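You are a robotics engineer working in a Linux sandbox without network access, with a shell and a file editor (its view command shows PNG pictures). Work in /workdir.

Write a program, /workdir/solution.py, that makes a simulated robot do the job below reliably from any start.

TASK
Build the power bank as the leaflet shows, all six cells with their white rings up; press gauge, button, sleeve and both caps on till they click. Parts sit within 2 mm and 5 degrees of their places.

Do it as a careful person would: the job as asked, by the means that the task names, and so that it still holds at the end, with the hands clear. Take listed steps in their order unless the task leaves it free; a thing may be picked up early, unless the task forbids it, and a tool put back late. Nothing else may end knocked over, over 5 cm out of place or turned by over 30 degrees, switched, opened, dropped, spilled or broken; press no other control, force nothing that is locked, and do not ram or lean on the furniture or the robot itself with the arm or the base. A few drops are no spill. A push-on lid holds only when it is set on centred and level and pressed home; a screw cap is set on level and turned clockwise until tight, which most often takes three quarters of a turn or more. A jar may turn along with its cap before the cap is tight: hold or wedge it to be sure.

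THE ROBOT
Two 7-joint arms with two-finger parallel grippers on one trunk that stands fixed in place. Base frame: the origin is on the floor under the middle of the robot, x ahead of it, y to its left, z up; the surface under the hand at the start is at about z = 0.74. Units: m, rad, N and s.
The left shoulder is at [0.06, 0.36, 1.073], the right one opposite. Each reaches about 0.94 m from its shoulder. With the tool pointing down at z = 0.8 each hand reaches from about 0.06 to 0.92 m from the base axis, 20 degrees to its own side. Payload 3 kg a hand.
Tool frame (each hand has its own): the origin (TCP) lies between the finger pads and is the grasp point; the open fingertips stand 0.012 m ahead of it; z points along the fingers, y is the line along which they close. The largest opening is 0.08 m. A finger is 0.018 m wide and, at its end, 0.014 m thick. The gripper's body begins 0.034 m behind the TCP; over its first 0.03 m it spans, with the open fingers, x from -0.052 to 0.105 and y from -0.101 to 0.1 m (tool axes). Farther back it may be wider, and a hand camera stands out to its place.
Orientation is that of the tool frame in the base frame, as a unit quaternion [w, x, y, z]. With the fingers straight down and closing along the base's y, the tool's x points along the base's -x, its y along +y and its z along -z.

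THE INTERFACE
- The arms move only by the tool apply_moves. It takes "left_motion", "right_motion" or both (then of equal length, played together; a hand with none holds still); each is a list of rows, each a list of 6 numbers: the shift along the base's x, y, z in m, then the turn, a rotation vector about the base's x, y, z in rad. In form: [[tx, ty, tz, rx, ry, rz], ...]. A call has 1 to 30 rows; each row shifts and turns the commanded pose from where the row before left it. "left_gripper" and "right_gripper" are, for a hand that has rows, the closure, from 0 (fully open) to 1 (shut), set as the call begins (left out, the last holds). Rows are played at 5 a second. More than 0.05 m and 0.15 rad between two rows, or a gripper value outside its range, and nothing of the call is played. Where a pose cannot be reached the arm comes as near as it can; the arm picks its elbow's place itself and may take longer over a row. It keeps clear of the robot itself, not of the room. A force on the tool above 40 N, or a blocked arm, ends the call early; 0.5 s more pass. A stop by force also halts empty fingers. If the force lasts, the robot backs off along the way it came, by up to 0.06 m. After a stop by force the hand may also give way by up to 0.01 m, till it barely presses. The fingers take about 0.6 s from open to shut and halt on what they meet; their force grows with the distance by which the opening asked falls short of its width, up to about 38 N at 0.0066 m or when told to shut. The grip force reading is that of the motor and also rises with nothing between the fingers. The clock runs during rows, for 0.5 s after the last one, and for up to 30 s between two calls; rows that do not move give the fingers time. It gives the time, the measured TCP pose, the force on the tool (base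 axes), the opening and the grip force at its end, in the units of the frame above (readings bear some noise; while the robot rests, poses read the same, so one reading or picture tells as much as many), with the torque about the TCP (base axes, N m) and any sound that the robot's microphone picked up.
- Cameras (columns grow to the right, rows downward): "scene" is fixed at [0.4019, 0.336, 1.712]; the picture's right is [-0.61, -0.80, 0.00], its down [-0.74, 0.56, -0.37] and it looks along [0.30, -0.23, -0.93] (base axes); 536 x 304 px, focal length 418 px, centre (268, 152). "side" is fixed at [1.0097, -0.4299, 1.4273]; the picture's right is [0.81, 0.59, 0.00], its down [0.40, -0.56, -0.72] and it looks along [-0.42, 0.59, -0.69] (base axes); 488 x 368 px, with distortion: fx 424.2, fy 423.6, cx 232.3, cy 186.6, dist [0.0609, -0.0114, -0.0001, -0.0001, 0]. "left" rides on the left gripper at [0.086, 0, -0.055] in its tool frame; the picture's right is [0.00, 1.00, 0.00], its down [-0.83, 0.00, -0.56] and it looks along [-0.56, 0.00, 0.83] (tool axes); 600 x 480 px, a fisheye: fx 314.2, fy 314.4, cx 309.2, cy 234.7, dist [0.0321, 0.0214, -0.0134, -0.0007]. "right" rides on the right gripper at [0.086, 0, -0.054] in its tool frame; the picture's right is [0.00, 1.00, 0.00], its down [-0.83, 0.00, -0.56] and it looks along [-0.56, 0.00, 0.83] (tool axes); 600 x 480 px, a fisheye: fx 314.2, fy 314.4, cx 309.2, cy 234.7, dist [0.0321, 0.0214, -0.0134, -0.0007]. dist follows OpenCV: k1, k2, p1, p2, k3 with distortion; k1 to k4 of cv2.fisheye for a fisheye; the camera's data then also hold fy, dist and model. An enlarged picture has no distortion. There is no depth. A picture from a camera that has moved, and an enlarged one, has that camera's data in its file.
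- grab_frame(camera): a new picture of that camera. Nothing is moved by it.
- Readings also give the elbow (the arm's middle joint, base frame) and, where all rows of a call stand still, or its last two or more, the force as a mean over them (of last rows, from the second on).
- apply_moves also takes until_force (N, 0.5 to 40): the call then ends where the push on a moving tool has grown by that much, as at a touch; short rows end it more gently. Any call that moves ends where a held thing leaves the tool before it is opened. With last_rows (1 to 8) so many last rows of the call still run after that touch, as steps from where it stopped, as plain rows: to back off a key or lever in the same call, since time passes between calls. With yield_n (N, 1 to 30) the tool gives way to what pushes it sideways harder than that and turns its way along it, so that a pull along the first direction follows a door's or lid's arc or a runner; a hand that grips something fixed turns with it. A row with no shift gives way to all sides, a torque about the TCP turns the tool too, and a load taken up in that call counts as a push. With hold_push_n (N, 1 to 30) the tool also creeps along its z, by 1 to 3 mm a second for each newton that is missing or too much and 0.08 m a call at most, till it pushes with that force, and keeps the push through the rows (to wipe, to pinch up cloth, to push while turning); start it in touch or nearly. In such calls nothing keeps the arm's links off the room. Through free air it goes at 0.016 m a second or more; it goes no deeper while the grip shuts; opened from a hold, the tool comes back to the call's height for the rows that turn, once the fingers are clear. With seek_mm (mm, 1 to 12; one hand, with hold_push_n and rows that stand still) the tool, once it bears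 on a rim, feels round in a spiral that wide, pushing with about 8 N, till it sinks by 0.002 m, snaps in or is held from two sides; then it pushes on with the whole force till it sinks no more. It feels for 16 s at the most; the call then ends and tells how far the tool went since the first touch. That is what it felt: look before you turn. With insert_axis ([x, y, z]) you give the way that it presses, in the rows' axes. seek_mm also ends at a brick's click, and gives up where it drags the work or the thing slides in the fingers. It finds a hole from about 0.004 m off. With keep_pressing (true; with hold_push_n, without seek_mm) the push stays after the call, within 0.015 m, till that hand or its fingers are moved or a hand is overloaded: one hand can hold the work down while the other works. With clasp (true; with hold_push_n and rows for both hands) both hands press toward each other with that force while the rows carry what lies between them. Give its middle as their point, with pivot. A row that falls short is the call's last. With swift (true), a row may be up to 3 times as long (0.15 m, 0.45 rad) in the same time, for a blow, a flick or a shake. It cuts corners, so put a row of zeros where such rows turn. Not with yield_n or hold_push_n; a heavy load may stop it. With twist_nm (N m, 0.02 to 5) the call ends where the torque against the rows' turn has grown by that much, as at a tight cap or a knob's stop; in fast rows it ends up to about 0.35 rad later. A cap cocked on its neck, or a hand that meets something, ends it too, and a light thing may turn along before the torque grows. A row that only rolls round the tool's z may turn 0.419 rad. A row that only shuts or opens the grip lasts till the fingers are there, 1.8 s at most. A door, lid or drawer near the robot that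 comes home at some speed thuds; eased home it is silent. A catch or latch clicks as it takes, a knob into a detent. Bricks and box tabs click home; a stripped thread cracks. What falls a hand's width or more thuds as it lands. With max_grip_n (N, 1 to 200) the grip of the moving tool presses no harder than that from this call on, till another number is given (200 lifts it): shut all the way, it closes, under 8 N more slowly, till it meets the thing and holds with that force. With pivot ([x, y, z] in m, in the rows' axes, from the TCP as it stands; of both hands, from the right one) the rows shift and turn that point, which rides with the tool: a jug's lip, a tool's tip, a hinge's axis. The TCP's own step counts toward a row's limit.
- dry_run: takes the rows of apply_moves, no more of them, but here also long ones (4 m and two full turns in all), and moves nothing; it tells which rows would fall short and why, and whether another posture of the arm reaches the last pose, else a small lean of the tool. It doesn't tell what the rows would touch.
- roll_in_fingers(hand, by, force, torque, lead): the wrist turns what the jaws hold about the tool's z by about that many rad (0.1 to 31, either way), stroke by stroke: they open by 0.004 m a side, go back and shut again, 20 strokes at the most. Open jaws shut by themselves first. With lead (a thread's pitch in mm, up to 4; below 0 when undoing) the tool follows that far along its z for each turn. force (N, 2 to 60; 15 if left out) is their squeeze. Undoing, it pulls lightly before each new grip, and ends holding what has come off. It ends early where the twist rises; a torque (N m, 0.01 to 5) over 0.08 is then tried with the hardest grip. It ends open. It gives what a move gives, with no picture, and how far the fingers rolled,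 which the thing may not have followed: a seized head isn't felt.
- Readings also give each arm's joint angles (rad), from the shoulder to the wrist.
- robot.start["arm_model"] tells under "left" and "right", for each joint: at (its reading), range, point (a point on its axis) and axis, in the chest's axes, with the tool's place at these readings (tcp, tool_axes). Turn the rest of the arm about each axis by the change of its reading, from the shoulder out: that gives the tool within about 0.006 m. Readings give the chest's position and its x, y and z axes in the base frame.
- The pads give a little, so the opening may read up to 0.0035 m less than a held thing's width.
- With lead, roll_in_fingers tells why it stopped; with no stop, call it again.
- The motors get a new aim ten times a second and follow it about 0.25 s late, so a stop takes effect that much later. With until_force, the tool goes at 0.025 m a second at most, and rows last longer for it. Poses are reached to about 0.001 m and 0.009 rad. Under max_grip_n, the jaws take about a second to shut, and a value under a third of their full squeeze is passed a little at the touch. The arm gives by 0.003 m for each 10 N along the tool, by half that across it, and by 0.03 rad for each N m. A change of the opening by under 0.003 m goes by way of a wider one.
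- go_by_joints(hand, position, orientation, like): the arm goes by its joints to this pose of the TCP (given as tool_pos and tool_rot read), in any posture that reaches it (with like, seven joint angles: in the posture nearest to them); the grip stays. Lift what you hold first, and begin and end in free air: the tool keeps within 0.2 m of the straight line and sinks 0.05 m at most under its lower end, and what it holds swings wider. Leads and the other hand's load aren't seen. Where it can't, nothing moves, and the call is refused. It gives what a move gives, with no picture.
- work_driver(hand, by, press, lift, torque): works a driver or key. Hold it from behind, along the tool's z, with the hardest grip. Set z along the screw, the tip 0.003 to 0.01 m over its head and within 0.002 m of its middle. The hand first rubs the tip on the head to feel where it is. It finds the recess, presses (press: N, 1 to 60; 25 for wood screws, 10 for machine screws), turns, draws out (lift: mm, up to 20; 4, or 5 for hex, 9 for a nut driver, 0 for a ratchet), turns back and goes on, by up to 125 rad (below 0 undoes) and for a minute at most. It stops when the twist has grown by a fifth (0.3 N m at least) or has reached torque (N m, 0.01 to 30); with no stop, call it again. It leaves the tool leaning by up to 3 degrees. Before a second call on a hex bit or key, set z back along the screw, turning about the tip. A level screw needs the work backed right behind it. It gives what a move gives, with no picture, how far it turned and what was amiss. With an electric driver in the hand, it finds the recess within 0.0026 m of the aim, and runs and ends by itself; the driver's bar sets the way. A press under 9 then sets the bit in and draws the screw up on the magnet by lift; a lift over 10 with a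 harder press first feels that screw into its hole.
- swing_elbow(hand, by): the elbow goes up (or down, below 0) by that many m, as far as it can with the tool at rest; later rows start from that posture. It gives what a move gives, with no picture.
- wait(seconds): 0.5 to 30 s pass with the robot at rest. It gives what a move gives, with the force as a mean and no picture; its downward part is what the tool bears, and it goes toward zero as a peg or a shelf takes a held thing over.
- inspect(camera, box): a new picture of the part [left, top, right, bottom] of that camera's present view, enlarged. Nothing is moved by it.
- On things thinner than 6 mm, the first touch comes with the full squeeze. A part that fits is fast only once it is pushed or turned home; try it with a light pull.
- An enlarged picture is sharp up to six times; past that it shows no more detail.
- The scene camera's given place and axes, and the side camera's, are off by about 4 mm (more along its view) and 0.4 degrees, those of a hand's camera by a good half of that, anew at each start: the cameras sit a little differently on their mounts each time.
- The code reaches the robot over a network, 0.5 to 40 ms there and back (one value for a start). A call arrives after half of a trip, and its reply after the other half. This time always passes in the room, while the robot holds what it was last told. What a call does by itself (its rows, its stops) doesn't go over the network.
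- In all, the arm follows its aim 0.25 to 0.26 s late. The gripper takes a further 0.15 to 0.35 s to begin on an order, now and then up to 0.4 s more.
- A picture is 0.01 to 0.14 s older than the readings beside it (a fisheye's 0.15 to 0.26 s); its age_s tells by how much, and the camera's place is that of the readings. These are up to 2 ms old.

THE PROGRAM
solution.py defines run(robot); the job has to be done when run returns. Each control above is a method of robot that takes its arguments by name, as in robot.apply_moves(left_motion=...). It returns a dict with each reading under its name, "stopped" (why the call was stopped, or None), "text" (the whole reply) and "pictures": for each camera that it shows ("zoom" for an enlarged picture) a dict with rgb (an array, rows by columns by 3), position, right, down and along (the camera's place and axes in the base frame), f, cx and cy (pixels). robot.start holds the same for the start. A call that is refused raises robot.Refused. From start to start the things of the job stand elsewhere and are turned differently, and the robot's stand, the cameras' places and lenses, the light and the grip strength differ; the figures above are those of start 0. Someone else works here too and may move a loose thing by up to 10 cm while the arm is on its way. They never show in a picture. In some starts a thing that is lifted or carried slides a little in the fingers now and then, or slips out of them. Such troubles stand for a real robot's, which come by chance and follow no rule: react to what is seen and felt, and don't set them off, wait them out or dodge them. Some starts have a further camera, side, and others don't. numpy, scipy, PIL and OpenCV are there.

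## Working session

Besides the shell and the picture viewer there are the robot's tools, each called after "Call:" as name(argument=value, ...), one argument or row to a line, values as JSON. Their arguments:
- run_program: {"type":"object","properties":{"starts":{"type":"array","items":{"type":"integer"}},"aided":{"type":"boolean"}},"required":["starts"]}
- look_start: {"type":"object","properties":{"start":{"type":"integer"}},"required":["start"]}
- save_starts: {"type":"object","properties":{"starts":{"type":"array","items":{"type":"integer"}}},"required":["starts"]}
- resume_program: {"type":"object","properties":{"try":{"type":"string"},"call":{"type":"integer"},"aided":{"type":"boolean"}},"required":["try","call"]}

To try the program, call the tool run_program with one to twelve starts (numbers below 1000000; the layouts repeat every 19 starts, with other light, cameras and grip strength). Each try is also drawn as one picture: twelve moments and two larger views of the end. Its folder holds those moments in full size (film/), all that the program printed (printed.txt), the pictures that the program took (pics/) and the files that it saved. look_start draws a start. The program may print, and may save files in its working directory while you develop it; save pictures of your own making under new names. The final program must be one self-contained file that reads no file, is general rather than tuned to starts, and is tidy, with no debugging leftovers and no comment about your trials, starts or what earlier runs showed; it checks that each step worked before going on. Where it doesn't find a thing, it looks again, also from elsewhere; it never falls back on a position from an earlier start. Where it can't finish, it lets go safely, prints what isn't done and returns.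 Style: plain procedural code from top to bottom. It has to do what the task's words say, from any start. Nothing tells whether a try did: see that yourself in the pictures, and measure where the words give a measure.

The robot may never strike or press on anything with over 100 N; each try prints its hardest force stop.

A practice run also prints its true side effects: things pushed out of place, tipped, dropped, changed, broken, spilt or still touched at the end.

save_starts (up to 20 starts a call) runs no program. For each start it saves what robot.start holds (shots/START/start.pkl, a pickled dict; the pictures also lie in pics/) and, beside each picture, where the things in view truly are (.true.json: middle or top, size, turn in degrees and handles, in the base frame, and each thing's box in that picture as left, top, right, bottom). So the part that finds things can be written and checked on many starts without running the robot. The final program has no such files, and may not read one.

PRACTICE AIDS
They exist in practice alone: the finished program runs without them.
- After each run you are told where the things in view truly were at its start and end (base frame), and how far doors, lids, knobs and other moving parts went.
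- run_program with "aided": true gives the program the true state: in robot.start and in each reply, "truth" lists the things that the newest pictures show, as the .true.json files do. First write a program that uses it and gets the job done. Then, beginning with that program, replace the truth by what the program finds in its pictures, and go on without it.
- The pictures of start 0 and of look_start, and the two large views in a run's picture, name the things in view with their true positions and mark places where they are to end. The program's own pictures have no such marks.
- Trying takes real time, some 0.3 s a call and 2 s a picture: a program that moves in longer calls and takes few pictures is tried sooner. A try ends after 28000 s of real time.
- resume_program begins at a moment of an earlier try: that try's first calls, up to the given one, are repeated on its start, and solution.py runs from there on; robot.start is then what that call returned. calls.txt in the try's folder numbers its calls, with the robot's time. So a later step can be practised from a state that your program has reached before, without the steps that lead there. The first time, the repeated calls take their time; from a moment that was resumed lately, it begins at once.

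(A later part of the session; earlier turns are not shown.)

```bash
cd /workdir && ls && ls dev src && wc -l src/* && cat build.sh && cp -r src /tmp/src_ctx_f && cat dev/exp_flip.py && cat dev/n14.py
```

```text
__pycache__
build.sh
dev
pics
runs
shots
solution.py
src
start0
dev:
b1.py
c1.py
c9.py
d2.py
d3.py
d4.py
d5.py
dims.py
e1.py
e10.py
e11.py
e12.py
e13.py
e14.py
e2.py
e3.py
e4.py
e5.py
e6.py
e7.py
e8.py
e9.py
ed.py
exp_flip.py
f1.py
f2.py
f3.py
f4.py
f5.py
f6.py
g1.py
g2.py
g3.py
g4.py
g5.py
g6.py
h1.py
h2.py
hooks.py
k1.py
lay.py
lg.sh
lib.py
m1.py
m2.py
mc.py
meas.py
mock.py
mont.py
mounts.pkl
moved.py
mv.sh
mz.sh
n1.py
n10.py
n11.py
n12.py
n13.py
n14.py
n2.py
n3.py
n4.py
n5.py
n6.py
n7.py
n8.py
n9.py
o1.py
opt.py
pf.py
pr.py
s1.py
t1.py
t2.py
t3.py
t4.py
t5.py
t6.py
t7.py
trace.py
v1.py
v2.py
x1.py
x2.py
x3.py
x4.py
x5.py
x6.py
x7.py
x8.py
xlib.py

src:
p1_geometry.py
p2_shapes.py
p3_arms.py
p4_fit.py
p5_find.py
p6_plan.py
p7_act.py
p8_run.py
   101 src/p1_geometry.py
   205 src/p2_shapes.py
   259 src/p3_arms.py
   265 src/p4_fit.py
   425 src/p5_find.py
   396 src/p6_plan.py
   515 src/p7_act.py
   170 src/p8_run.py
  2336 total
#!/bin/sh
cd /workdir; cat src/p*.py "$@" > solution.py; python3 -m py_compile solution.py


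def the(name): return [t for t in loose_things() if t['name'] == name][0]
def ready(fn):
    for _ in range(8):
        plan = fn()
        if not plan: raise Trouble('no plan')
        a_plan(plan, 0, {'name': 'x'}, 0)
        hand, thing = plan['hand'], plan['thing']; use(hand)
        if not is_in_reach(plan): continue
        if not any(v['hand'] == hand for v in thing.get('views', [])):
            go_over(hand, thing, grip_frame(plan), opening_for(plan['grip']['width'], plan['margin'])); examine(hand, thing); continue
        return plan
def stage(name, lo, hi):
    th = the(name); up = th['pose'][2, :3]; maps = obstacles(without(STATE['things'], th))
    G = [g for g in leaning_grips(th, up) if lo <= np.degrees(np.arccos(min(1, -up @ g['tool'][:3, 2]))) <= hi and g['centre'][1] == 0]
    maps[TIGHT] = maps[TIGHT] - 0.1 * MM
    return next(iter(transfers(picks(th, G, maps), *free_places(th, up, STATE['things'], []), maps)), None)
def run0(robot):
    begin(robot)
    for hand in HANDS: calibrate(hand)
    survey()
    name = EXP[int(np.argmin([norm(middle(the('sleeve'))[:2] - p) for p in EXPK]))]
    log('EXP', name)
    try:
        if name == 'lean':
            for lo, hi in ((0, 5), (14, 23), (29, 38), (44, 53), (59, 68), (29, 38), (44, 53)):
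                try:
                    plan = ready(lambda: stage('yellow', lo, hi)); take(plan); set_down(plan['goal'], plan['put_margin']); print('lean ok', lo)
                except Trouble as e:
                    print('lean', lo, e); clear_hands()
                    if STATE['unsure']: survey()
            return
        plan = ready(lambda: stage(name, 0, 5)); take(plan); h = STATE['held']; th = h['thing']
        th['pose'] = turned_over(th, (0, 180, 0)); h['grip'] = inverse(tool(h['hand'])) @ th['pose']
        hand_over()
        try: free_hand()
        except Trouble as e:
            print(e); hand = h['hand']; lower(hand, 0.03, 3, 2 * MM); let_go(hand, ROOMY)
        clear_hands(); survey(); examine_anyhow(the(name))
        plan = ready(lambda: turning_over(the(name), STATE['things'])); take(plan); hand_over(); free_hand()
        examine_anyhow(the(name)); print('flipped back')
    except Trouble as e:
        print('EXP trouble', e); dump_views('x', STATE['things'])
    clear_hands()
EXP = ['yellow', 'lean', 'top cap', 'red']
EXPK = np.array([(0.816, 0.068), (0.751, -0.214), (0.734, -0.089), (0.716, -0.194)])
exec(open('/workdir/dev/lib.py').read())
load_state('034_start122',430)
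th=[t for t in loose_things() if t['name']=='yellow'][0]; th['pose']=turned_over(th,(0,180,0))
p=turning_over(th,STATE['things']); print(p['hand'],p['cost'],desc(p['grip']['tool']))
for giver in HANDS:
    STATE['held']=dict(hand=giver,thing=th,grip=inverse(p['grip']['tool']),width=.043); STATE['reply']={h+'_finger_gap':0.043 for h in HANDS}
    t=time.time(); f,g=meeting(giver,upright_grip(0,0,-3.5,0,0)['tool']); print(time.time()-t)
    for h,F in ((giver,f@p['grip']['tool']),(other(giver),f@g)): print(h,np.round(F[:3],2).T.tolist(),strain(h,F),np.round(wrist_roll(h,np.array(between(h,HOME[h],F))),1),np.round(arm_shape(h,F)[2]@F[:3,2],2))
```

```bash
cd /workdir && cat src/p7*.py
```

```text
# ---------------------------------------------------------------- moving things

def things_at_rest():
    return without(STATE["things"], STATE["held"] and STATE["held"]["thing"])


def carried_points(hand, opening):
    """Points on the gripper and on what it holds, each with the room that it needs on the way."""
    gap, held = float(reading(hand, "finger_gap")), STATE["held"]
    points = gripper_points(min(gap, opening or gap), abs(gap - (opening or gap)) / 2)[:, :3]
    if held:
        points = np.vstack([points, out_of(held["grip"], held["thing"]["shape"]["cloud"])])
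    return np.c_[points, np.full(len(points), 14 * MM)]


def shortfall(hand, frames, opening=None):
    """How much higher each of these tool poses has to be for the arm, with what it holds, to pass over everything."""
    maps = obstacles(things_at_rest())
    return -np.minimum(headroom(maps[PASSING], frames, carried_points(hand, opening)), wrist_room(hand, frames, maps))


def travel(hand, goal, opening=None):
    """Goes to a pose, no higher than is needed to pass over everything; with a load it goes slowly and keeps low."""
    start, loaded = STATE["aim"][hand], bool(STATE["held"])
    frames = np.array([start] + between(hand, start, goal, 0.02, 0.12))
    if loaded:
        frames[:, 2, 3] = min(start[2, 3], goal[2, 3])
    needed = maximum_filter1d(frames[:, 2, 3] + shortfall(hand, frames, opening), 5)
    needed = np.minimum(np.maximum.accumulate(needed), np.maximum.accumulate(needed[::-1])[::-1])
    frames[:, 2, 3] = np.maximum(frames[:, 2, 3], needed)
    if loaded and start[2, 3] > frames[0, 2, 3]:
        frames[:4, 2, 3] = np.maximum(frames[:4, 2, 3], start[2, 3] - 0.02 * np.arange(len(frames[:4])))
    if frames[0, 2, 3] > start[2, 3] + MM:
        move(hand, [[frames[0]]], 0.025)
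    descends = frames[-1, 2, 3] > goal[2, 3] + MM
    across = list(frames[1:] if loaded else frames[:0:-2][::-1])
    move(hand, [across] if descends and loaded else [across, [goal]], 0.03 if loaded else 0.045, opening)
    if descends and loaded:
        move(hand, [[goal]], 5 * MM, until_force=6)


def go_home(hand):
    """Takes an arm back to its waiting place, and into its usual posture."""
    if not is_at(hand, HOME[hand], 0.02, 0.2):
        try:
            travel(hand, HOME[hand])
        except Trouble:
            play(hand, [[0, 0, 0.02, 0, 0, 0]] * int(max(1.0 - tool(hand)[2, 3], 0.02) / 0.02))
    if winding(hand) > 0.5 or not is_at(hand, HOME[hand], 0.02, 0.2):
        unwind(hand)


def use(hand):
    """Sends the other arm out of the way, and brings this one into its usual posture if it is far from that."""
    go_home(other(hand))
    if winding(hand) > 1.8:
        go_home(hand)
    STATE["hand"] = hand


def viewpoint(hand, thing, rotations, slants):
    """The first tool pose in easy reach from which the camera sees the thing at one of these slants, or None."""
    frames = np.array([pose(middle(thing) + rotation @ ((0.135 + 1.2 * thing["shape"]["radius"]) * np.array(
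        [np.sin(slant), 0, -np.cos(slant)]) - STATE["mount"][hand][:3, 3]), rotation) for rotation in rotations for slant in slants])
    rises = np.maximum(shortfall(hand, frames), 0)
    frames[:, 2, 3] += rises
    return next(iter(frames[(rises < 0.1) & (strain(hand, frames) < 1)]), None)


def go_over(hand, thing, frame, opening=None):
    """Goes where the camera looks down on the thing, with the tool turned as in that pose."""
    goal = viewpoint(hand, thing, [frame[:3, :3]], (0.2, 0.3, 0.4, 0.5, 0.1))
    travel(hand, shifted(frame, 0.07 * UP) if goal is None else goal, opening)


def grip_frame(plan):
    return plan["thing"]["pose"] @ plan["spin"] @ plan["grip"]["tool"]


def floor_under(thing):
    return heights_at(ground([each for each in STATE["things"] if "tray" in each["name"]]), middle(thing))


def reconsider(thing, views, score):
    """Tries the other ways in which a thing that was fitted with that score may lie, and gives its new score."""
    things = STATE["things"]
    if thing["shape"]["radius"] < 0.02 and (score < 0.6 or not thing["flat"]):
        place, floor = np.r_[middle(thing)[:2], 0], max(floor_under(thing), cloud(thing)[:, 2].min() - 2 * MM)
        choose_pose(thing, [shifted(resting(thing["name"], yawed(yaw) @ turn(np.radians([*rest, 0])), floor)["pose"], place)
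                            for rest in KINDS[thing["name"]][3] for yaw in np.arange(12) * np.pi / 6], views, (5, 2.5, 1), things)
        score = locate(thing, views, (4, 2, 1), things)
    if may_have_tumbled(thing["name"]):
        choose_pose(thing, [turned_over(thing, angles) for angles in 180 * np.eye(3)], views, (7, 4, 2, 1), things)
        score = locate(thing, views, (4, 2, 1), things)
    tell_sides(thing, views, (2, 1), things)
    return score


def examine(hand, thing):
    """Looks closely at a thing, from where the hand is and if need be from the side, and corrects its pose."""
    things, views, before = STATE["things"], [look(hand, [thing], 14 * MM)], middle(thing)
    score = locate(thing, views, (7, 4, 2, 1), things, NEAR)
    askew = not thing["flat"] or tilt_of(thing["pose"]) > 0.1
    if askew and thing["shape"]["half"].min() < 15 * MM or score < 0.5 or "cap" in thing["name"]:
        lean, yaw = tool_angles(hand, tool(hand))
        aside = viewpoint(hand, thing, [turn(lean) @ yawed(yaw + twist) @ DOWN for twist in (1.3, -1.3, 0.7, -0.7)], (0.55, 0.7))
        if aside is not None:
            travel(hand, aside)
            views.append(look(hand, [thing], 14 * MM))
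        score = locate(thing, views, (7, 4, 2, 1), things)
    if reconsider(thing, views, score) < 0.3:
        STATE["unsure"] = True
        STATE["mistakes"].append((thing["name"], before))
        raise Trouble(f"the {thing['name']} is not where it was")
    thing["views"] = views


def examine_anyhow(thing):
    """Looks closely at a thing with the nearer hand, turned in any way that suits the arm."""
    hand = min(HANDS, key=lambda each: norm(middle(thing) - SHOULDER[each]))
    use(hand)
    out = unit((middle(thing) - SHOULDER[hand]) * [1, 1, 0])
    goal = viewpoint(hand, thing, [turn(np.cross(out, UP) * lean) @ yawed(np.arctan2(out[1], out[0]) + twist) @ DOWN
                                   for lean in (0, 0.3, 0.6) for twist in (0, -0.7, 0.7)], (0.3, 0.5))
    if goal is None:
        raise Trouble(f"the {thing['name']} is out of reach")
    travel(hand, goal)
    examine(hand, thing)


def approach_way(frame):
    """The most upright direction along which open fingers leave a grip."""
    return unit(UP - frame[:3, 1] * frame[2, 1])


def tips_below(frame, width, thing):
    """How far the fingertips reach down past the lowest point of the thing."""
    return cloud(thing)[:, 2].min() - out_of(frame, gripper_points(width, 0)[:, :3])[:, 2].min()


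def close_on(hand, thing, width):
    """Shuts the fingers and gives their gap; a board's thin edges are gripped gently, lest they bite into the pads."""
    rows, force = (8, 20) if has_thin_edges(thing, width) else (5, 200)
    send(hand, [STILL] * rows, opening=0, max_grip_n=force)
    return float(reading(hand, "finger_gap"))


def take(plan):
    """Grips the thing of a plan and lifts it a little."""
    hand, thing, width = plan["hand"], plan["thing"], plan["grip"]["width"]
    frame = grip_frame(plan)
    hover = max(cloud(thing)[:, 2].max() - frame[2, 3] + 22 * MM, 10 * MM)
    travel(hand, shifted(frame, hover * approach_way(frame)), opening_for(width, plan["margin"]))
    views, close = thing.pop("views"), look(hand, [thing])
    locate(thing, views + [close], (3, 1.5, 0.8), STATE["things"], NEAR)
    radii, slack = ((1.5, 0.8), STEADY) if thing["flat"] else ((3, 1.5, 0.8), NEAR)
    if refine([thing], [close], radii, STATE["things"], slack) < 0.25:
        STATE["unsure"] = True
        raise Trouble(f"the {thing['name']} has moved")
    frame = grip_frame(plan)
    shallow = headroom(ground(without(STATE["things"], thing)), frame[None], gripper_points(width, 0))[0] < 0.8 * MM \
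        or thing["shape"]["height"] < 2 * MM and tips_below(frame, width, thing) < MM
    just_over = shifted(frame, (hover - 7 * MM) * approach_way(frame))
    move(hand, [[shifted(frame, hover * approach_way(frame)), just_over]], 5 * MM, until_force=6)
    settle(hand, just_over, 1.2 * MM, 2 * MM)
    move(hand, [[shifted(frame, 1.5 * MM * UP)]], 5 * MM, until_force=6)
    settle(hand, shifted(frame, shallow * MM * UP), 0.7 * MM, 0.6 * MM)
    if shallow:
        lower(hand, 3 * MM, 2, 0.5 * MM)
    gap = close_on(hand, thing, width)
    if not max(width - 4.5 * MM, MM) < gap < np.ptp(into(frame, cloud(thing))[:, 1]) + 2 * MM:
        send(hand, [STILL] * 4, opening=opening_for(width, plan["margin"]))
        STATE["unsure"] = True
        raise Trouble(f"the fingers missed the {thing['name']}")
    if thing["name"] in ("gauge", "button") and thing["flat"] and not shallow:
        lower(hand, 3 * MM, 2.5, 0.5 * MM)
    off = inverse(tool(hand)) @ frame
    grip = pose(off[:3, 3] * [1, 0, 1], turn(rotvec(off[:3, :3]) * [0, 1, 0])) @ inverse(plan["grip"]["tool"])
    STATE["held"] = {"hand": hand, "thing": thing, "grip": grip, "first_grip": grip, "width": max(width, gap), "up": frame[2, :3]}
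    STATE["handled"].add(thing["name"])
    move(hand, [[shifted(STATE["aim"][hand], 12 * MM * UP)]], 6 * MM)
    if "seat" not in plan and thing["shape"]["radius"] > 0.03:
        check_grip(look(hand, [thing], 10 * MM), (2, 1, 0.5))
        if norm(rotvec((STATE["held"]["grip"] @ inverse(grip))[:3, :3])) > 0.17:
            STATE["held"]["grip"] = grip
            lower(hand, 11 * MM, 3, 2 * MM)
            let_go(hand, plan["margin"])
            raise Trouble(f"the {thing['name']} swings in the fingers")


def check_grip(view, radii):
    """Finds how the held thing sits in the fingers: as it did, unless the view clearly shows that it has slid."""
    held, frame = STATE["held"], view["tool"]
    kept, slid, sunk = [dict(held["thing"], pose=shifted(frame @ held["grip"], -depth * UP)) for depth in (0, 0, 11 * MM)]
    others, slack = things_at_rest(), IN_GRIP * np.repeat([1, min(1, kept["shape"]["radius"] / 0.04) ** 2], 3)
    if kept["shape"]["radius"] < 0.02:
        slack[2] = 0.05 * MM if kept["name"] == "dust cap" else 0.1 * MM
    kept_score = refine([kept], [view], radii, others, slack, frame[:3, :3])
    slid_score, slid = max([(refine([each], [view], (7, 4, *radii), others, SLID, frame[:3, :3], tries=150), each)
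                            for each in [slid, sunk][:1 + (kept["shape"]["height"] > 0.03)]], key=lambda fit: fit[0])
    swung = norm(rotvec((inverse(kept["pose"]) @ slid["pose"])[:3, :3]))
    share = 0.8 if swung < 0.2 else 0.5 if swung < 0.35 or kept["shape"]["radius"] > 0.02 else 0.0
    has_slid = kept_score < share * slid_score and (slid_score - kept_score) * np.sqrt(slid["marks"]) > 2.2
    held["thing"]["pose"] = (slid if has_slid else kept)["pose"]
    held["grip"] = inverse(frame) @ held["thing"]["pose"]


def let_go(hand, margin):
    """Opens the fingers by that margin and draws them back."""
    held, STATE["held"] = STATE["held"], None
    send(hand, [STILL] * 5, opening=opening_for(held["width"], margin))
    frame = tool(hand)
    rise = max(cloud(held["thing"])[:, 2].max() - frame[2, 3] + 22 * MM, 10 * MM)
    move(hand, [[shifted(frame, rise * approach_way(frame))]], 0.01)


def set_down(goal, margin):
    """Sets the held thing down in that pose on the table."""
    held = STATE["held"]
    hand, thing = held["hand"], held["thing"]
    travel(hand, shifted(goal @ inverse(held["grip"]), 0.02 * UP))
    check_grip(look(hand, [thing], 10 * MM), (2, 1, 0.5))
    frame = goal @ inverse(held["grip"])
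    frame[2, 3] += max(tips_below(frame, held["width"], dict(thing, pose=goal)), 0)
    move(hand, [[shifted(frame, 0.02 * UP)]], 4 * MM, until_force=4)
    if not lower(hand, 16 * MM, 4, 4 * MM):
        lower(hand, 7 * MM, 2.5)
    if tool(hand)[2, 3] > frame[2, 3] + 2.5 * MM:
        STATE["mistakes"].append(("place", goal[:3, 3]))
        raise Trouble(f"something is in the way of the {thing['name']}")
    thing["pose"] = shifted(goal, (tool(hand) - frame)[:3, 3] * [1, 1, 0])
    let_go(hand, margin)
    thing["pose"] = settled(thing, thing["pose"])["pose"]


def meeting(giver, grip):
    """The easiest pose for the held part between the two hands, its top toward the other; and that one's grip for it."""
    held, taker, choices = STATE["held"], other(giver), []
    for x, y, roll in grid([0.66, 0.72], [-0.06, 0.04, 0.14], np.arange(12) * np.pi / 6):
        frame = pose([x, y, TABLE_Z], turn([0, roll, 0]) @ turn([SIDE[giver] * np.pi / 2, 0, 0]))
        for tool_pose in (grip, grip @ HALF_TURN):
            tools = {giver: frame @ inverse(held["grip"]), taker: frame @ tool_pose}
            cost = sum(strain(hand, shifted(each, 0.2 * UP)) + 0.1 * abs(wrist_roll(hand, each)) for hand, each in tools.items())
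            choices.append((cost + 3 * abs(y), frame, tool_pose, tools))
    _, frame, grip, tools = min(choices, key=lambda choice: choice[0])
    return shifted(frame, (0.01 + max(shortfall(hand, each[None], 0.08)[0] for hand, each in tools.items())) * UP), grip


def hand_over():
    """Passes the held part, which is upside down, to the other hand, which faces this one and grips its other two sides."""
    held = STATE["held"]
    giver, taker, thing = held["hand"], other(held["hand"]), held["thing"]
    lengthwise = abs(held["grip"][1, 0]) > 0.7
    width = 2 * thing["shape"]["half"][int(lengthwise)]
    frame, grip = meeting(giver, upright_grip(0, 0, PINCHES[thing["name"]][-1][2] - 4.5, 0 if lengthwise else 90, 0)["tool"])
    travel(giver, frame @ inverse(held["grip"]))
    check_grip(look(giver, [thing], 10 * MM), (2, 1, 0.5))
    travel(taker, thing["pose"] @ grip @ pose(-0.05 * UP), opening_for(width, ROOMY))
    seen = dict(thing)
    refine([seen], [look(taker, [thing], 10 * MM)], (4, 2, 1), slack=(*[1.5 * MM] * 3, *[0.02] * 3))
    move(taker, [[seen["pose"] @ grip @ pose(-0.025 * UP)], [seen["pose"] @ grip]], 5 * MM, until_force=5)
    gap = close_on(taker, thing, width)
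    if abs(gap - width) > 4.5 * MM:
        draw_back(taker)
        go_home(taker)
        raise Trouble(f"the other hand missed the {thing['name']}")
    held.update(hand=taker, grip=inverse(grip), width=max(width, gap), up=-UP)
    draw_back(giver)
    use(taker)


def draw_back(hand):
    send(hand, [STILL] * 5, opening=0.08)
    move(hand, [[STATE["aim"][hand] @ pose(-0.07 * UP)]], 0.015)


# ---------------------------------------------------------------- putting parts together

def fit_stack(names, views, radii, slack):
    """Fits the named members of the stack to the views; the others move along."""
    group = [thing for thing in STATE["stack"] if names is None or thing["name"] in names]
    before = group[0]["pose"]
    score = refine(group, views, radii, STATE["things"], slack, tries=80)
    for thing in without(STATE["stack"], *group):
        thing["pose"] = group[0]["pose"] @ inverse(before) @ thing["pose"]
    return score


def check_stack(hand, base, frame):
    """Looks down on the stack, with the tool turned as in that pose, and corrects its place."""
    go_over(hand, base, frame)
    if fit_stack(None, [look(hand, STATE["stack"], 10 * MM)], (7, 4, 2, 1), LEVEL) < 0.3:
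        STATE["unsure"] = True
        raise Trouble("the power bank is not where it was")


def check_leeway(step, plan):
    """Makes sure that the held part can still go in; it may hang lower in the fingers as long as they overlap it."""
    slid = STATE["held"]["grip"] @ inverse(STATE["held"]["first_grip"])
    slid[2, 3] -= np.clip(slid[2, 3], 0, max(plan["thing"]["shape"]["height"] - plan["grip"]["tool"][2, 3] + 9 * MM, 0))
    if norm(slid[:3, 3]) > step["leeway"] or norm(rotvec(slid[:3, :3])) > 0.2:
        raise Trouble(f"the {step['name']} has slid in the fingers")


def over_seat(step, plan, height=0.0):
    """The tool's pose with the held part so far over its seat."""
    return shifted(member(step["base"])["pose"] @ plan["seat"] @ inverse(STATE["held"]["grip"]), height * UP)


def aim(step, plan, checked=False):
    """Brings the held part close over its seat, looks at both, and gives the tool's pose with the part seated."""
    hand, thing = plan["hand"], plan["thing"]
    travel(hand, over_seat(step, plan, shortfall(hand, over_seat(step, plan)[None])[0]))
    check_grip(look(hand, [thing], 10 * MM), (2, 1, 0.5, 0.3))
    check_leeway(step, plan)
    travel(hand, over_seat(step, plan, step["clear"] + 7 * MM))
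    for height in sorted({step["clear"], step["mouth"]}, reverse=True):
        move(hand, [[over_seat(step, plan, height + 7 * MM)]], 5 * MM, until_force=5)
        view = look(hand, [thing, *[each for each in STATE["stack"] if each["name"] in step["guides"]]])
        check_grip(view, (1.5, 0.7, 0.3))
        check_leeway(step, plan)
        if fit_stack(step["guides"], [view], (2, 1.2, 0.7, 0.3), STEADY) < 0.18 and not checked:
            check_stack(hand, member(step["base"]), tool(hand))
            return aim(step, plan, True)
    return over_seat(step, plan)


def rub(hand, seated):
    """Slides the part lightly over its seat in a widening spiral, turning it a little to and fro, till it sinks."""
    frames = [pose(seated[:3, 3] + yawed(25 * share)[0] * share * 2.4 * MM, yawed(0.012 * np.sin(0.9 * number)) @ seated[:3, :3])
              for number, share in enumerate(np.sqrt(np.arange(72) / 72))]
    height = tool(hand)[2, 3]
    for first in range(0, len(frames), 6):
        if tool(hand)[2, 3] > height - 0.8 * MM:
            send(hand, np.array(rows_through(tool(hand), frames[first:first + 6])) * [1, 1, 0, 0, 0, 1], hold_push_n=2)
            STATE["aim"][hand] = tool(hand)


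def feel_in(step, hand, seated, spread):
    """Touches down at a few spots within that spread, and rubs round at the last; tells whether the part has sunk in."""
    spots, snaps, left = grid(np.arange(-30, 31), np.arange(-30, 31)) * 0.1 * MM, STATE["snaps"], step["mouth"]
    belief = np.exp(-0.5 * (norm(spots) / spread) ** 2)
    for attempt in range(4):
        spot = spots[np.argmax(cv2.GaussianBlur(belief.reshape(61, 61), (0, 0), 4))]
        start, top = STATE["aim"][hand], shifted(seated, [*spot, min(left, step["mouth"]) + 2 * MM])
        send(hand, rows_through(start, [shifted(start, max(top[2, 3] - start[2, 3], 0) * UP), top, top]))
        lower(hand, tool(hand)[2, 3] - seated[2, 3] + 1.7 * MM - step["rest"], 4)
        lowest_rim = step["sunk"] if step["rest"] > step["sunk"] else max(step["mouth"] - 1.8 * MM, step["sunk"])
        on_rim = lowest_rim < tool(hand)[2, 3] - seated[2, 3] < step["mouth"] + 2.5 * MM
        if attempt == 3 and STATE["snaps"] == snaps and on_rim:
            rub(hand, seated)
        left = tool(hand)[2, 3] - seated[2, 3]
        if STATE["snaps"] == snaps and left < step["mouth"] - 0.8 * MM and (step["clicks"] or left > step["rest"] + 0.8 * MM):
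            bear_down(hand, step["push"], seated[2, 3] + step["rest"])
            left = tool(hand)[2, 3] - seated[2, 3]
        if STATE["snaps"] > snaps or left < step["sunk"]:
            for each in STATE["stack"] if attempt == 3 else []:
                each["pose"] = shifted(each["pose"], (tool(hand) - seated)[:3, 3] * [0.7, 0.7, 0])
            return True
        belief *= 1 - 0.8 * np.exp(-0.5 * (norm(spots - (tool(hand) - seated)[:2, 3]) / (0.35 * MM)) ** 2)
    move(hand, [[shifted(tool(hand), (step["clear"] + 7 * MM - left) * UP)]], 5 * MM)
    return False


def over_part(hand, goal, tips, yaws):
    """The tool pose nearest to the present one with the fingertips at that height (mm) over a part's seat."""
    frames = [goal @ upright_grip(0, 0, tips, yaw, 0)["tool"] for yaw in yaws]
    return max(frames, key=lambda frame: frame[:3, 0] @ tool(hand)[:3, 0] + 3 * (strain(hand, frame) < 1))


def press_home(hand, thing, goal, force, taps=0):
    """Presses on the middle of a part with the fingertips till it clicks, and gives the height of its top.

    First come so many taps, which suit a cap, since under a slow push it may catch before it is flush; then a slow
    push up to that force.
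    """
    frame, snaps = over_part(hand, goal, thing["shape"]["height"] / MM, (90, 270)), STATE["snaps"]
    travel(hand, shifted(frame, 0.012 * UP))
    send(hand, [STILL] * 5, opening=0.035 if thing["name"] in ("grey", "red", "blue", "sleeve") else 0.0)
    for number in range(taps):
        if number and STATE["snaps"] == snaps:
            aside = yawed(2.4 * number)[0] * 2 * MM + 0.012 * UP
            send(hand, [[*(frame[:3, 3] + aside - STATE["aim"][hand][:3, 3]), 0, 0, 0], STILL])
        if STATE["snaps"] == snaps:
            under = frame[:3, 3] - (4.5 + 0.25 * number) * MM * UP
            send(hand, [[*(under - tool(hand)[:3, 3]), 0, 0, 0], STILL, STILL])
    if not taps:
        lower(hand, 0.015, 3, 1.5 * MM)
    height = tool(hand)[2, 3]
    if STATE["snaps"] == snaps and height < frame[2, 3] + 7 * MM:
        bear_down(hand, force, frame[2, 3] - 3 * MM)
    move(hand, [[shifted(frame, 0.02 * UP)]], 0.01)
    return height - 12 * MM


def square_up(hand, thing, goal, height):
    """Closes the fingers, just over the foot's rim, on a board that has caught on it, one way and then the other."""
    for yaws, half, axis in zip(((90, 270), (0, 180)), thing["shape"]["half"], goal[:3, :2].T):
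        slope = axis @ thing["pose"][:3, 2]
        frame = shifted(over_part(hand, goal, height / MM + 0.4, yaws), 1.5 * MM * axis * np.sign(slope) * (abs(slope) > 0.045))
        travel(hand, shifted(frame, 0.012 * UP), 2 * half + 10 * MM)
        move(hand, [[shifted(frame, MM * UP)]], 4 * MM, until_force=4)
        settle(hand, frame, 0.25 * MM, 0.25 * MM)
        send(hand, [STILL] * 5, opening=2 * half - 1.5 * MM)
        send(hand, [STILL] * 5, opening=2 * half + 10 * MM)
        move(hand, [[shifted(frame, 0.015 * UP)]], 0.01)


def sits_right(step, plan):
    """Looks at a part from two places and tells whether it sits in its seat."""
    hand, thing, base = plan["hand"], plan["thing"], member(step["base"])
    views = [look(hand, [thing, base])]
    go_over(hand, thing, tool(hand), None if reading(hand, "finger_gap") > 5 * MM else 0.04)
    views.append(look(hand, [thing, base]))
    thing["pose"], poses = base["pose"] @ plan["seat"], [each["pose"] for each in STATE["stack"]]
    STATE["stack"].append(thing)
    fit_stack(None, views, (3, 1.5, 0.8), (1.5 * MM, 1.5 * MM, *LEVEL[2:5], 0.03))
    STATE["stack"].pop()
    goal, free = thing["pose"], dict(thing)
    seated_score = refine([thing], views, (1.5, 0.8, 0.6), STATE["things"], STEADY)
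    free_score = refine([free], views, (7, 4, 1.5, 0.8, 0.6), without(STATE["things"], thing), ASKEW, tries=150)
    rise = np.max(corners(free)[:, 2] - corners(thing)[:, 2])
    if seated_score > 0.2 and (seated_score > 0.8 * free_score or (rise < 1.8 * MM and norm(middle(free) - middle(thing)) < 2 * MM)):
        return True
    thing["pose"] = free["pose"] if free_score > 0.2 else goal
    for each, frame in zip(STATE["stack"], poses):
        each["pose"] = frame
    fit_stack(None, views, (3, 1.5, 0.8), STEADY)
    return False


def open_joints():
    """How many of the joints in the stack have not snapped together, or have popped apart since."""
    return sum(bool(each["step"].get("clicks")) for each in STATE["stack"]) - STATE["snaps"] + STATE["pops"]


def grip_sleeve(hand, tips, yaws, push=0.0, lift=0.0):
    """Grips the sleeve with the fingertips at that height (mm); unless it snaps, lifts it so far and pushes it down."""
    frame, snaps = over_part(hand, member("sleeve")["pose"], tips, yaws), STATE["snaps"]
    above, opening = shifted(frame, (110 - tips) * MM * UP), 0.066 if 90 in yaws else 0.08
    travel(hand, above, opening)
    move(hand, [[STATE["aim"][hand]], [frame]], 8 * MM, until_force=5)
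    send(hand, [STILL] * 7, opening=0)
    if push and STATE["snaps"] == snaps:
        send(hand, [[0, 0, lift, 0, 0, 0], STILL, STILL])
        bear_down(hand, push)
    send(hand, [STILL] * 5, opening=opening)
    move(hand, [[above]], 0.012)
    STATE["popped"] &= STATE["snaps"] == snaps


def level_top_cap(hand):
    """Presses the top cap flush; if it has caught too high, squeezes the sleeve round it till it pops free."""
    cap = member("top cap")
    flush = floor_under(cap) + 88.4 * MM
    for _ in range(2):
        if press_home(hand, cap, cap["pose"], 0, 1) < flush or open_joints() == 0:
            return
        if STATE["popped"]:
            grip_sleeve(hand, 55, (90, 270), 9)
        before = open_joints()
        for number in range(20):
            if open_joints() == before > 0:
                grip_sleeve(hand, 66, ((90, 270), (0, 180))[number % 2])
    press_home(hand, cap, cap["pose"], 0, 1)


def close_joints(hand):
    """Snaps together what hasn't clicked yet, and what a push has popped apart; most likely that is the sleeve."""
    names, last = [each["name"] for each in STATE["stack"]], STATE["stack"][-1]
    for attempt in range(9):
        if open_joints() > 0 and "sleeve" in names and (STATE["popped"] or attempt > 2):
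            grip_sleeve(hand, 55, (90, 270), 9, 3 * MM * (attempt % 4 == 3))
        if open_joints() > 0 and "dust cap" in names and attempt in (1, 5):
            level_top_cap(hand)
        if open_joints() > STATE["popped"] * (attempt % 2 == 0) and attempt < 7:
            press_home(hand, last, last["pose"], 18 + attempt, 10 * ("cap" in last["name"] and attempt % 3 > 0))
    if open_joints() > 0:
        print("Not done: a joint has not clicked.")
    STATE.update(snaps=STATE["snaps"] + open_joints(), popped=False)


def insert(step, plan):
    """Puts the held part into its seat and lets it go."""
    hand, base = plan["hand"], member(step["base"])
    for spread in (0.6, 0.9, 1.2):
        seated = aim(step, plan)
        if not step["sunk"]:
            seated[2, 3] = corners(base)[:, 2].max() + 12.6 * MM
            move(hand, [[shifted(seated, MM * UP)]], 3 * MM, until_force=4)
            settle(hand, seated, 0.25 * MM, 0.45 * MM)
        if not step["sunk"] or feel_in(step, hand, seated, spread * MM):
            return let_go(hand, TIGHT if step["name"] == "cell" else ROOMY)
        if spread == 0.9:
            check_stack(hand, base, seated)
    raise Trouble(f"the {step['name']} doesn't go in")


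def secure(step, plan, snaps):
    """Checks a part that was let go in its seat; presses it home if it is askew, or if there are still only so many snaps."""
    hand, thing, base = plan["hand"], plan["thing"], member(step["base"])
    for attempt in range(3):
        if attempt and not step["sunk"]:
            square_up(hand, thing, base["pose"] @ plan["seat"], step["mouth"])
        elif (attempt or step["clicks"]) and STATE["snaps"] == snaps:
            press_home(hand, thing, base["pose"] @ plan["seat"], (16 if step["clicks"] else 7) + 3 * attempt,
                       10 * ("cap" in thing["name"] and not attempt))
        right = sits_right(step, plan)
        if right or step["clicks"] and STATE["snaps"] > snaps:
            thing.update(step=step, pose=thing["pose"] if right else base["pose"] @ plan["seat"])
            STATE["stack"].append(thing)
            return close_joints(hand)
    raise Trouble(f"the {thing['name']} doesn't sit right")
```

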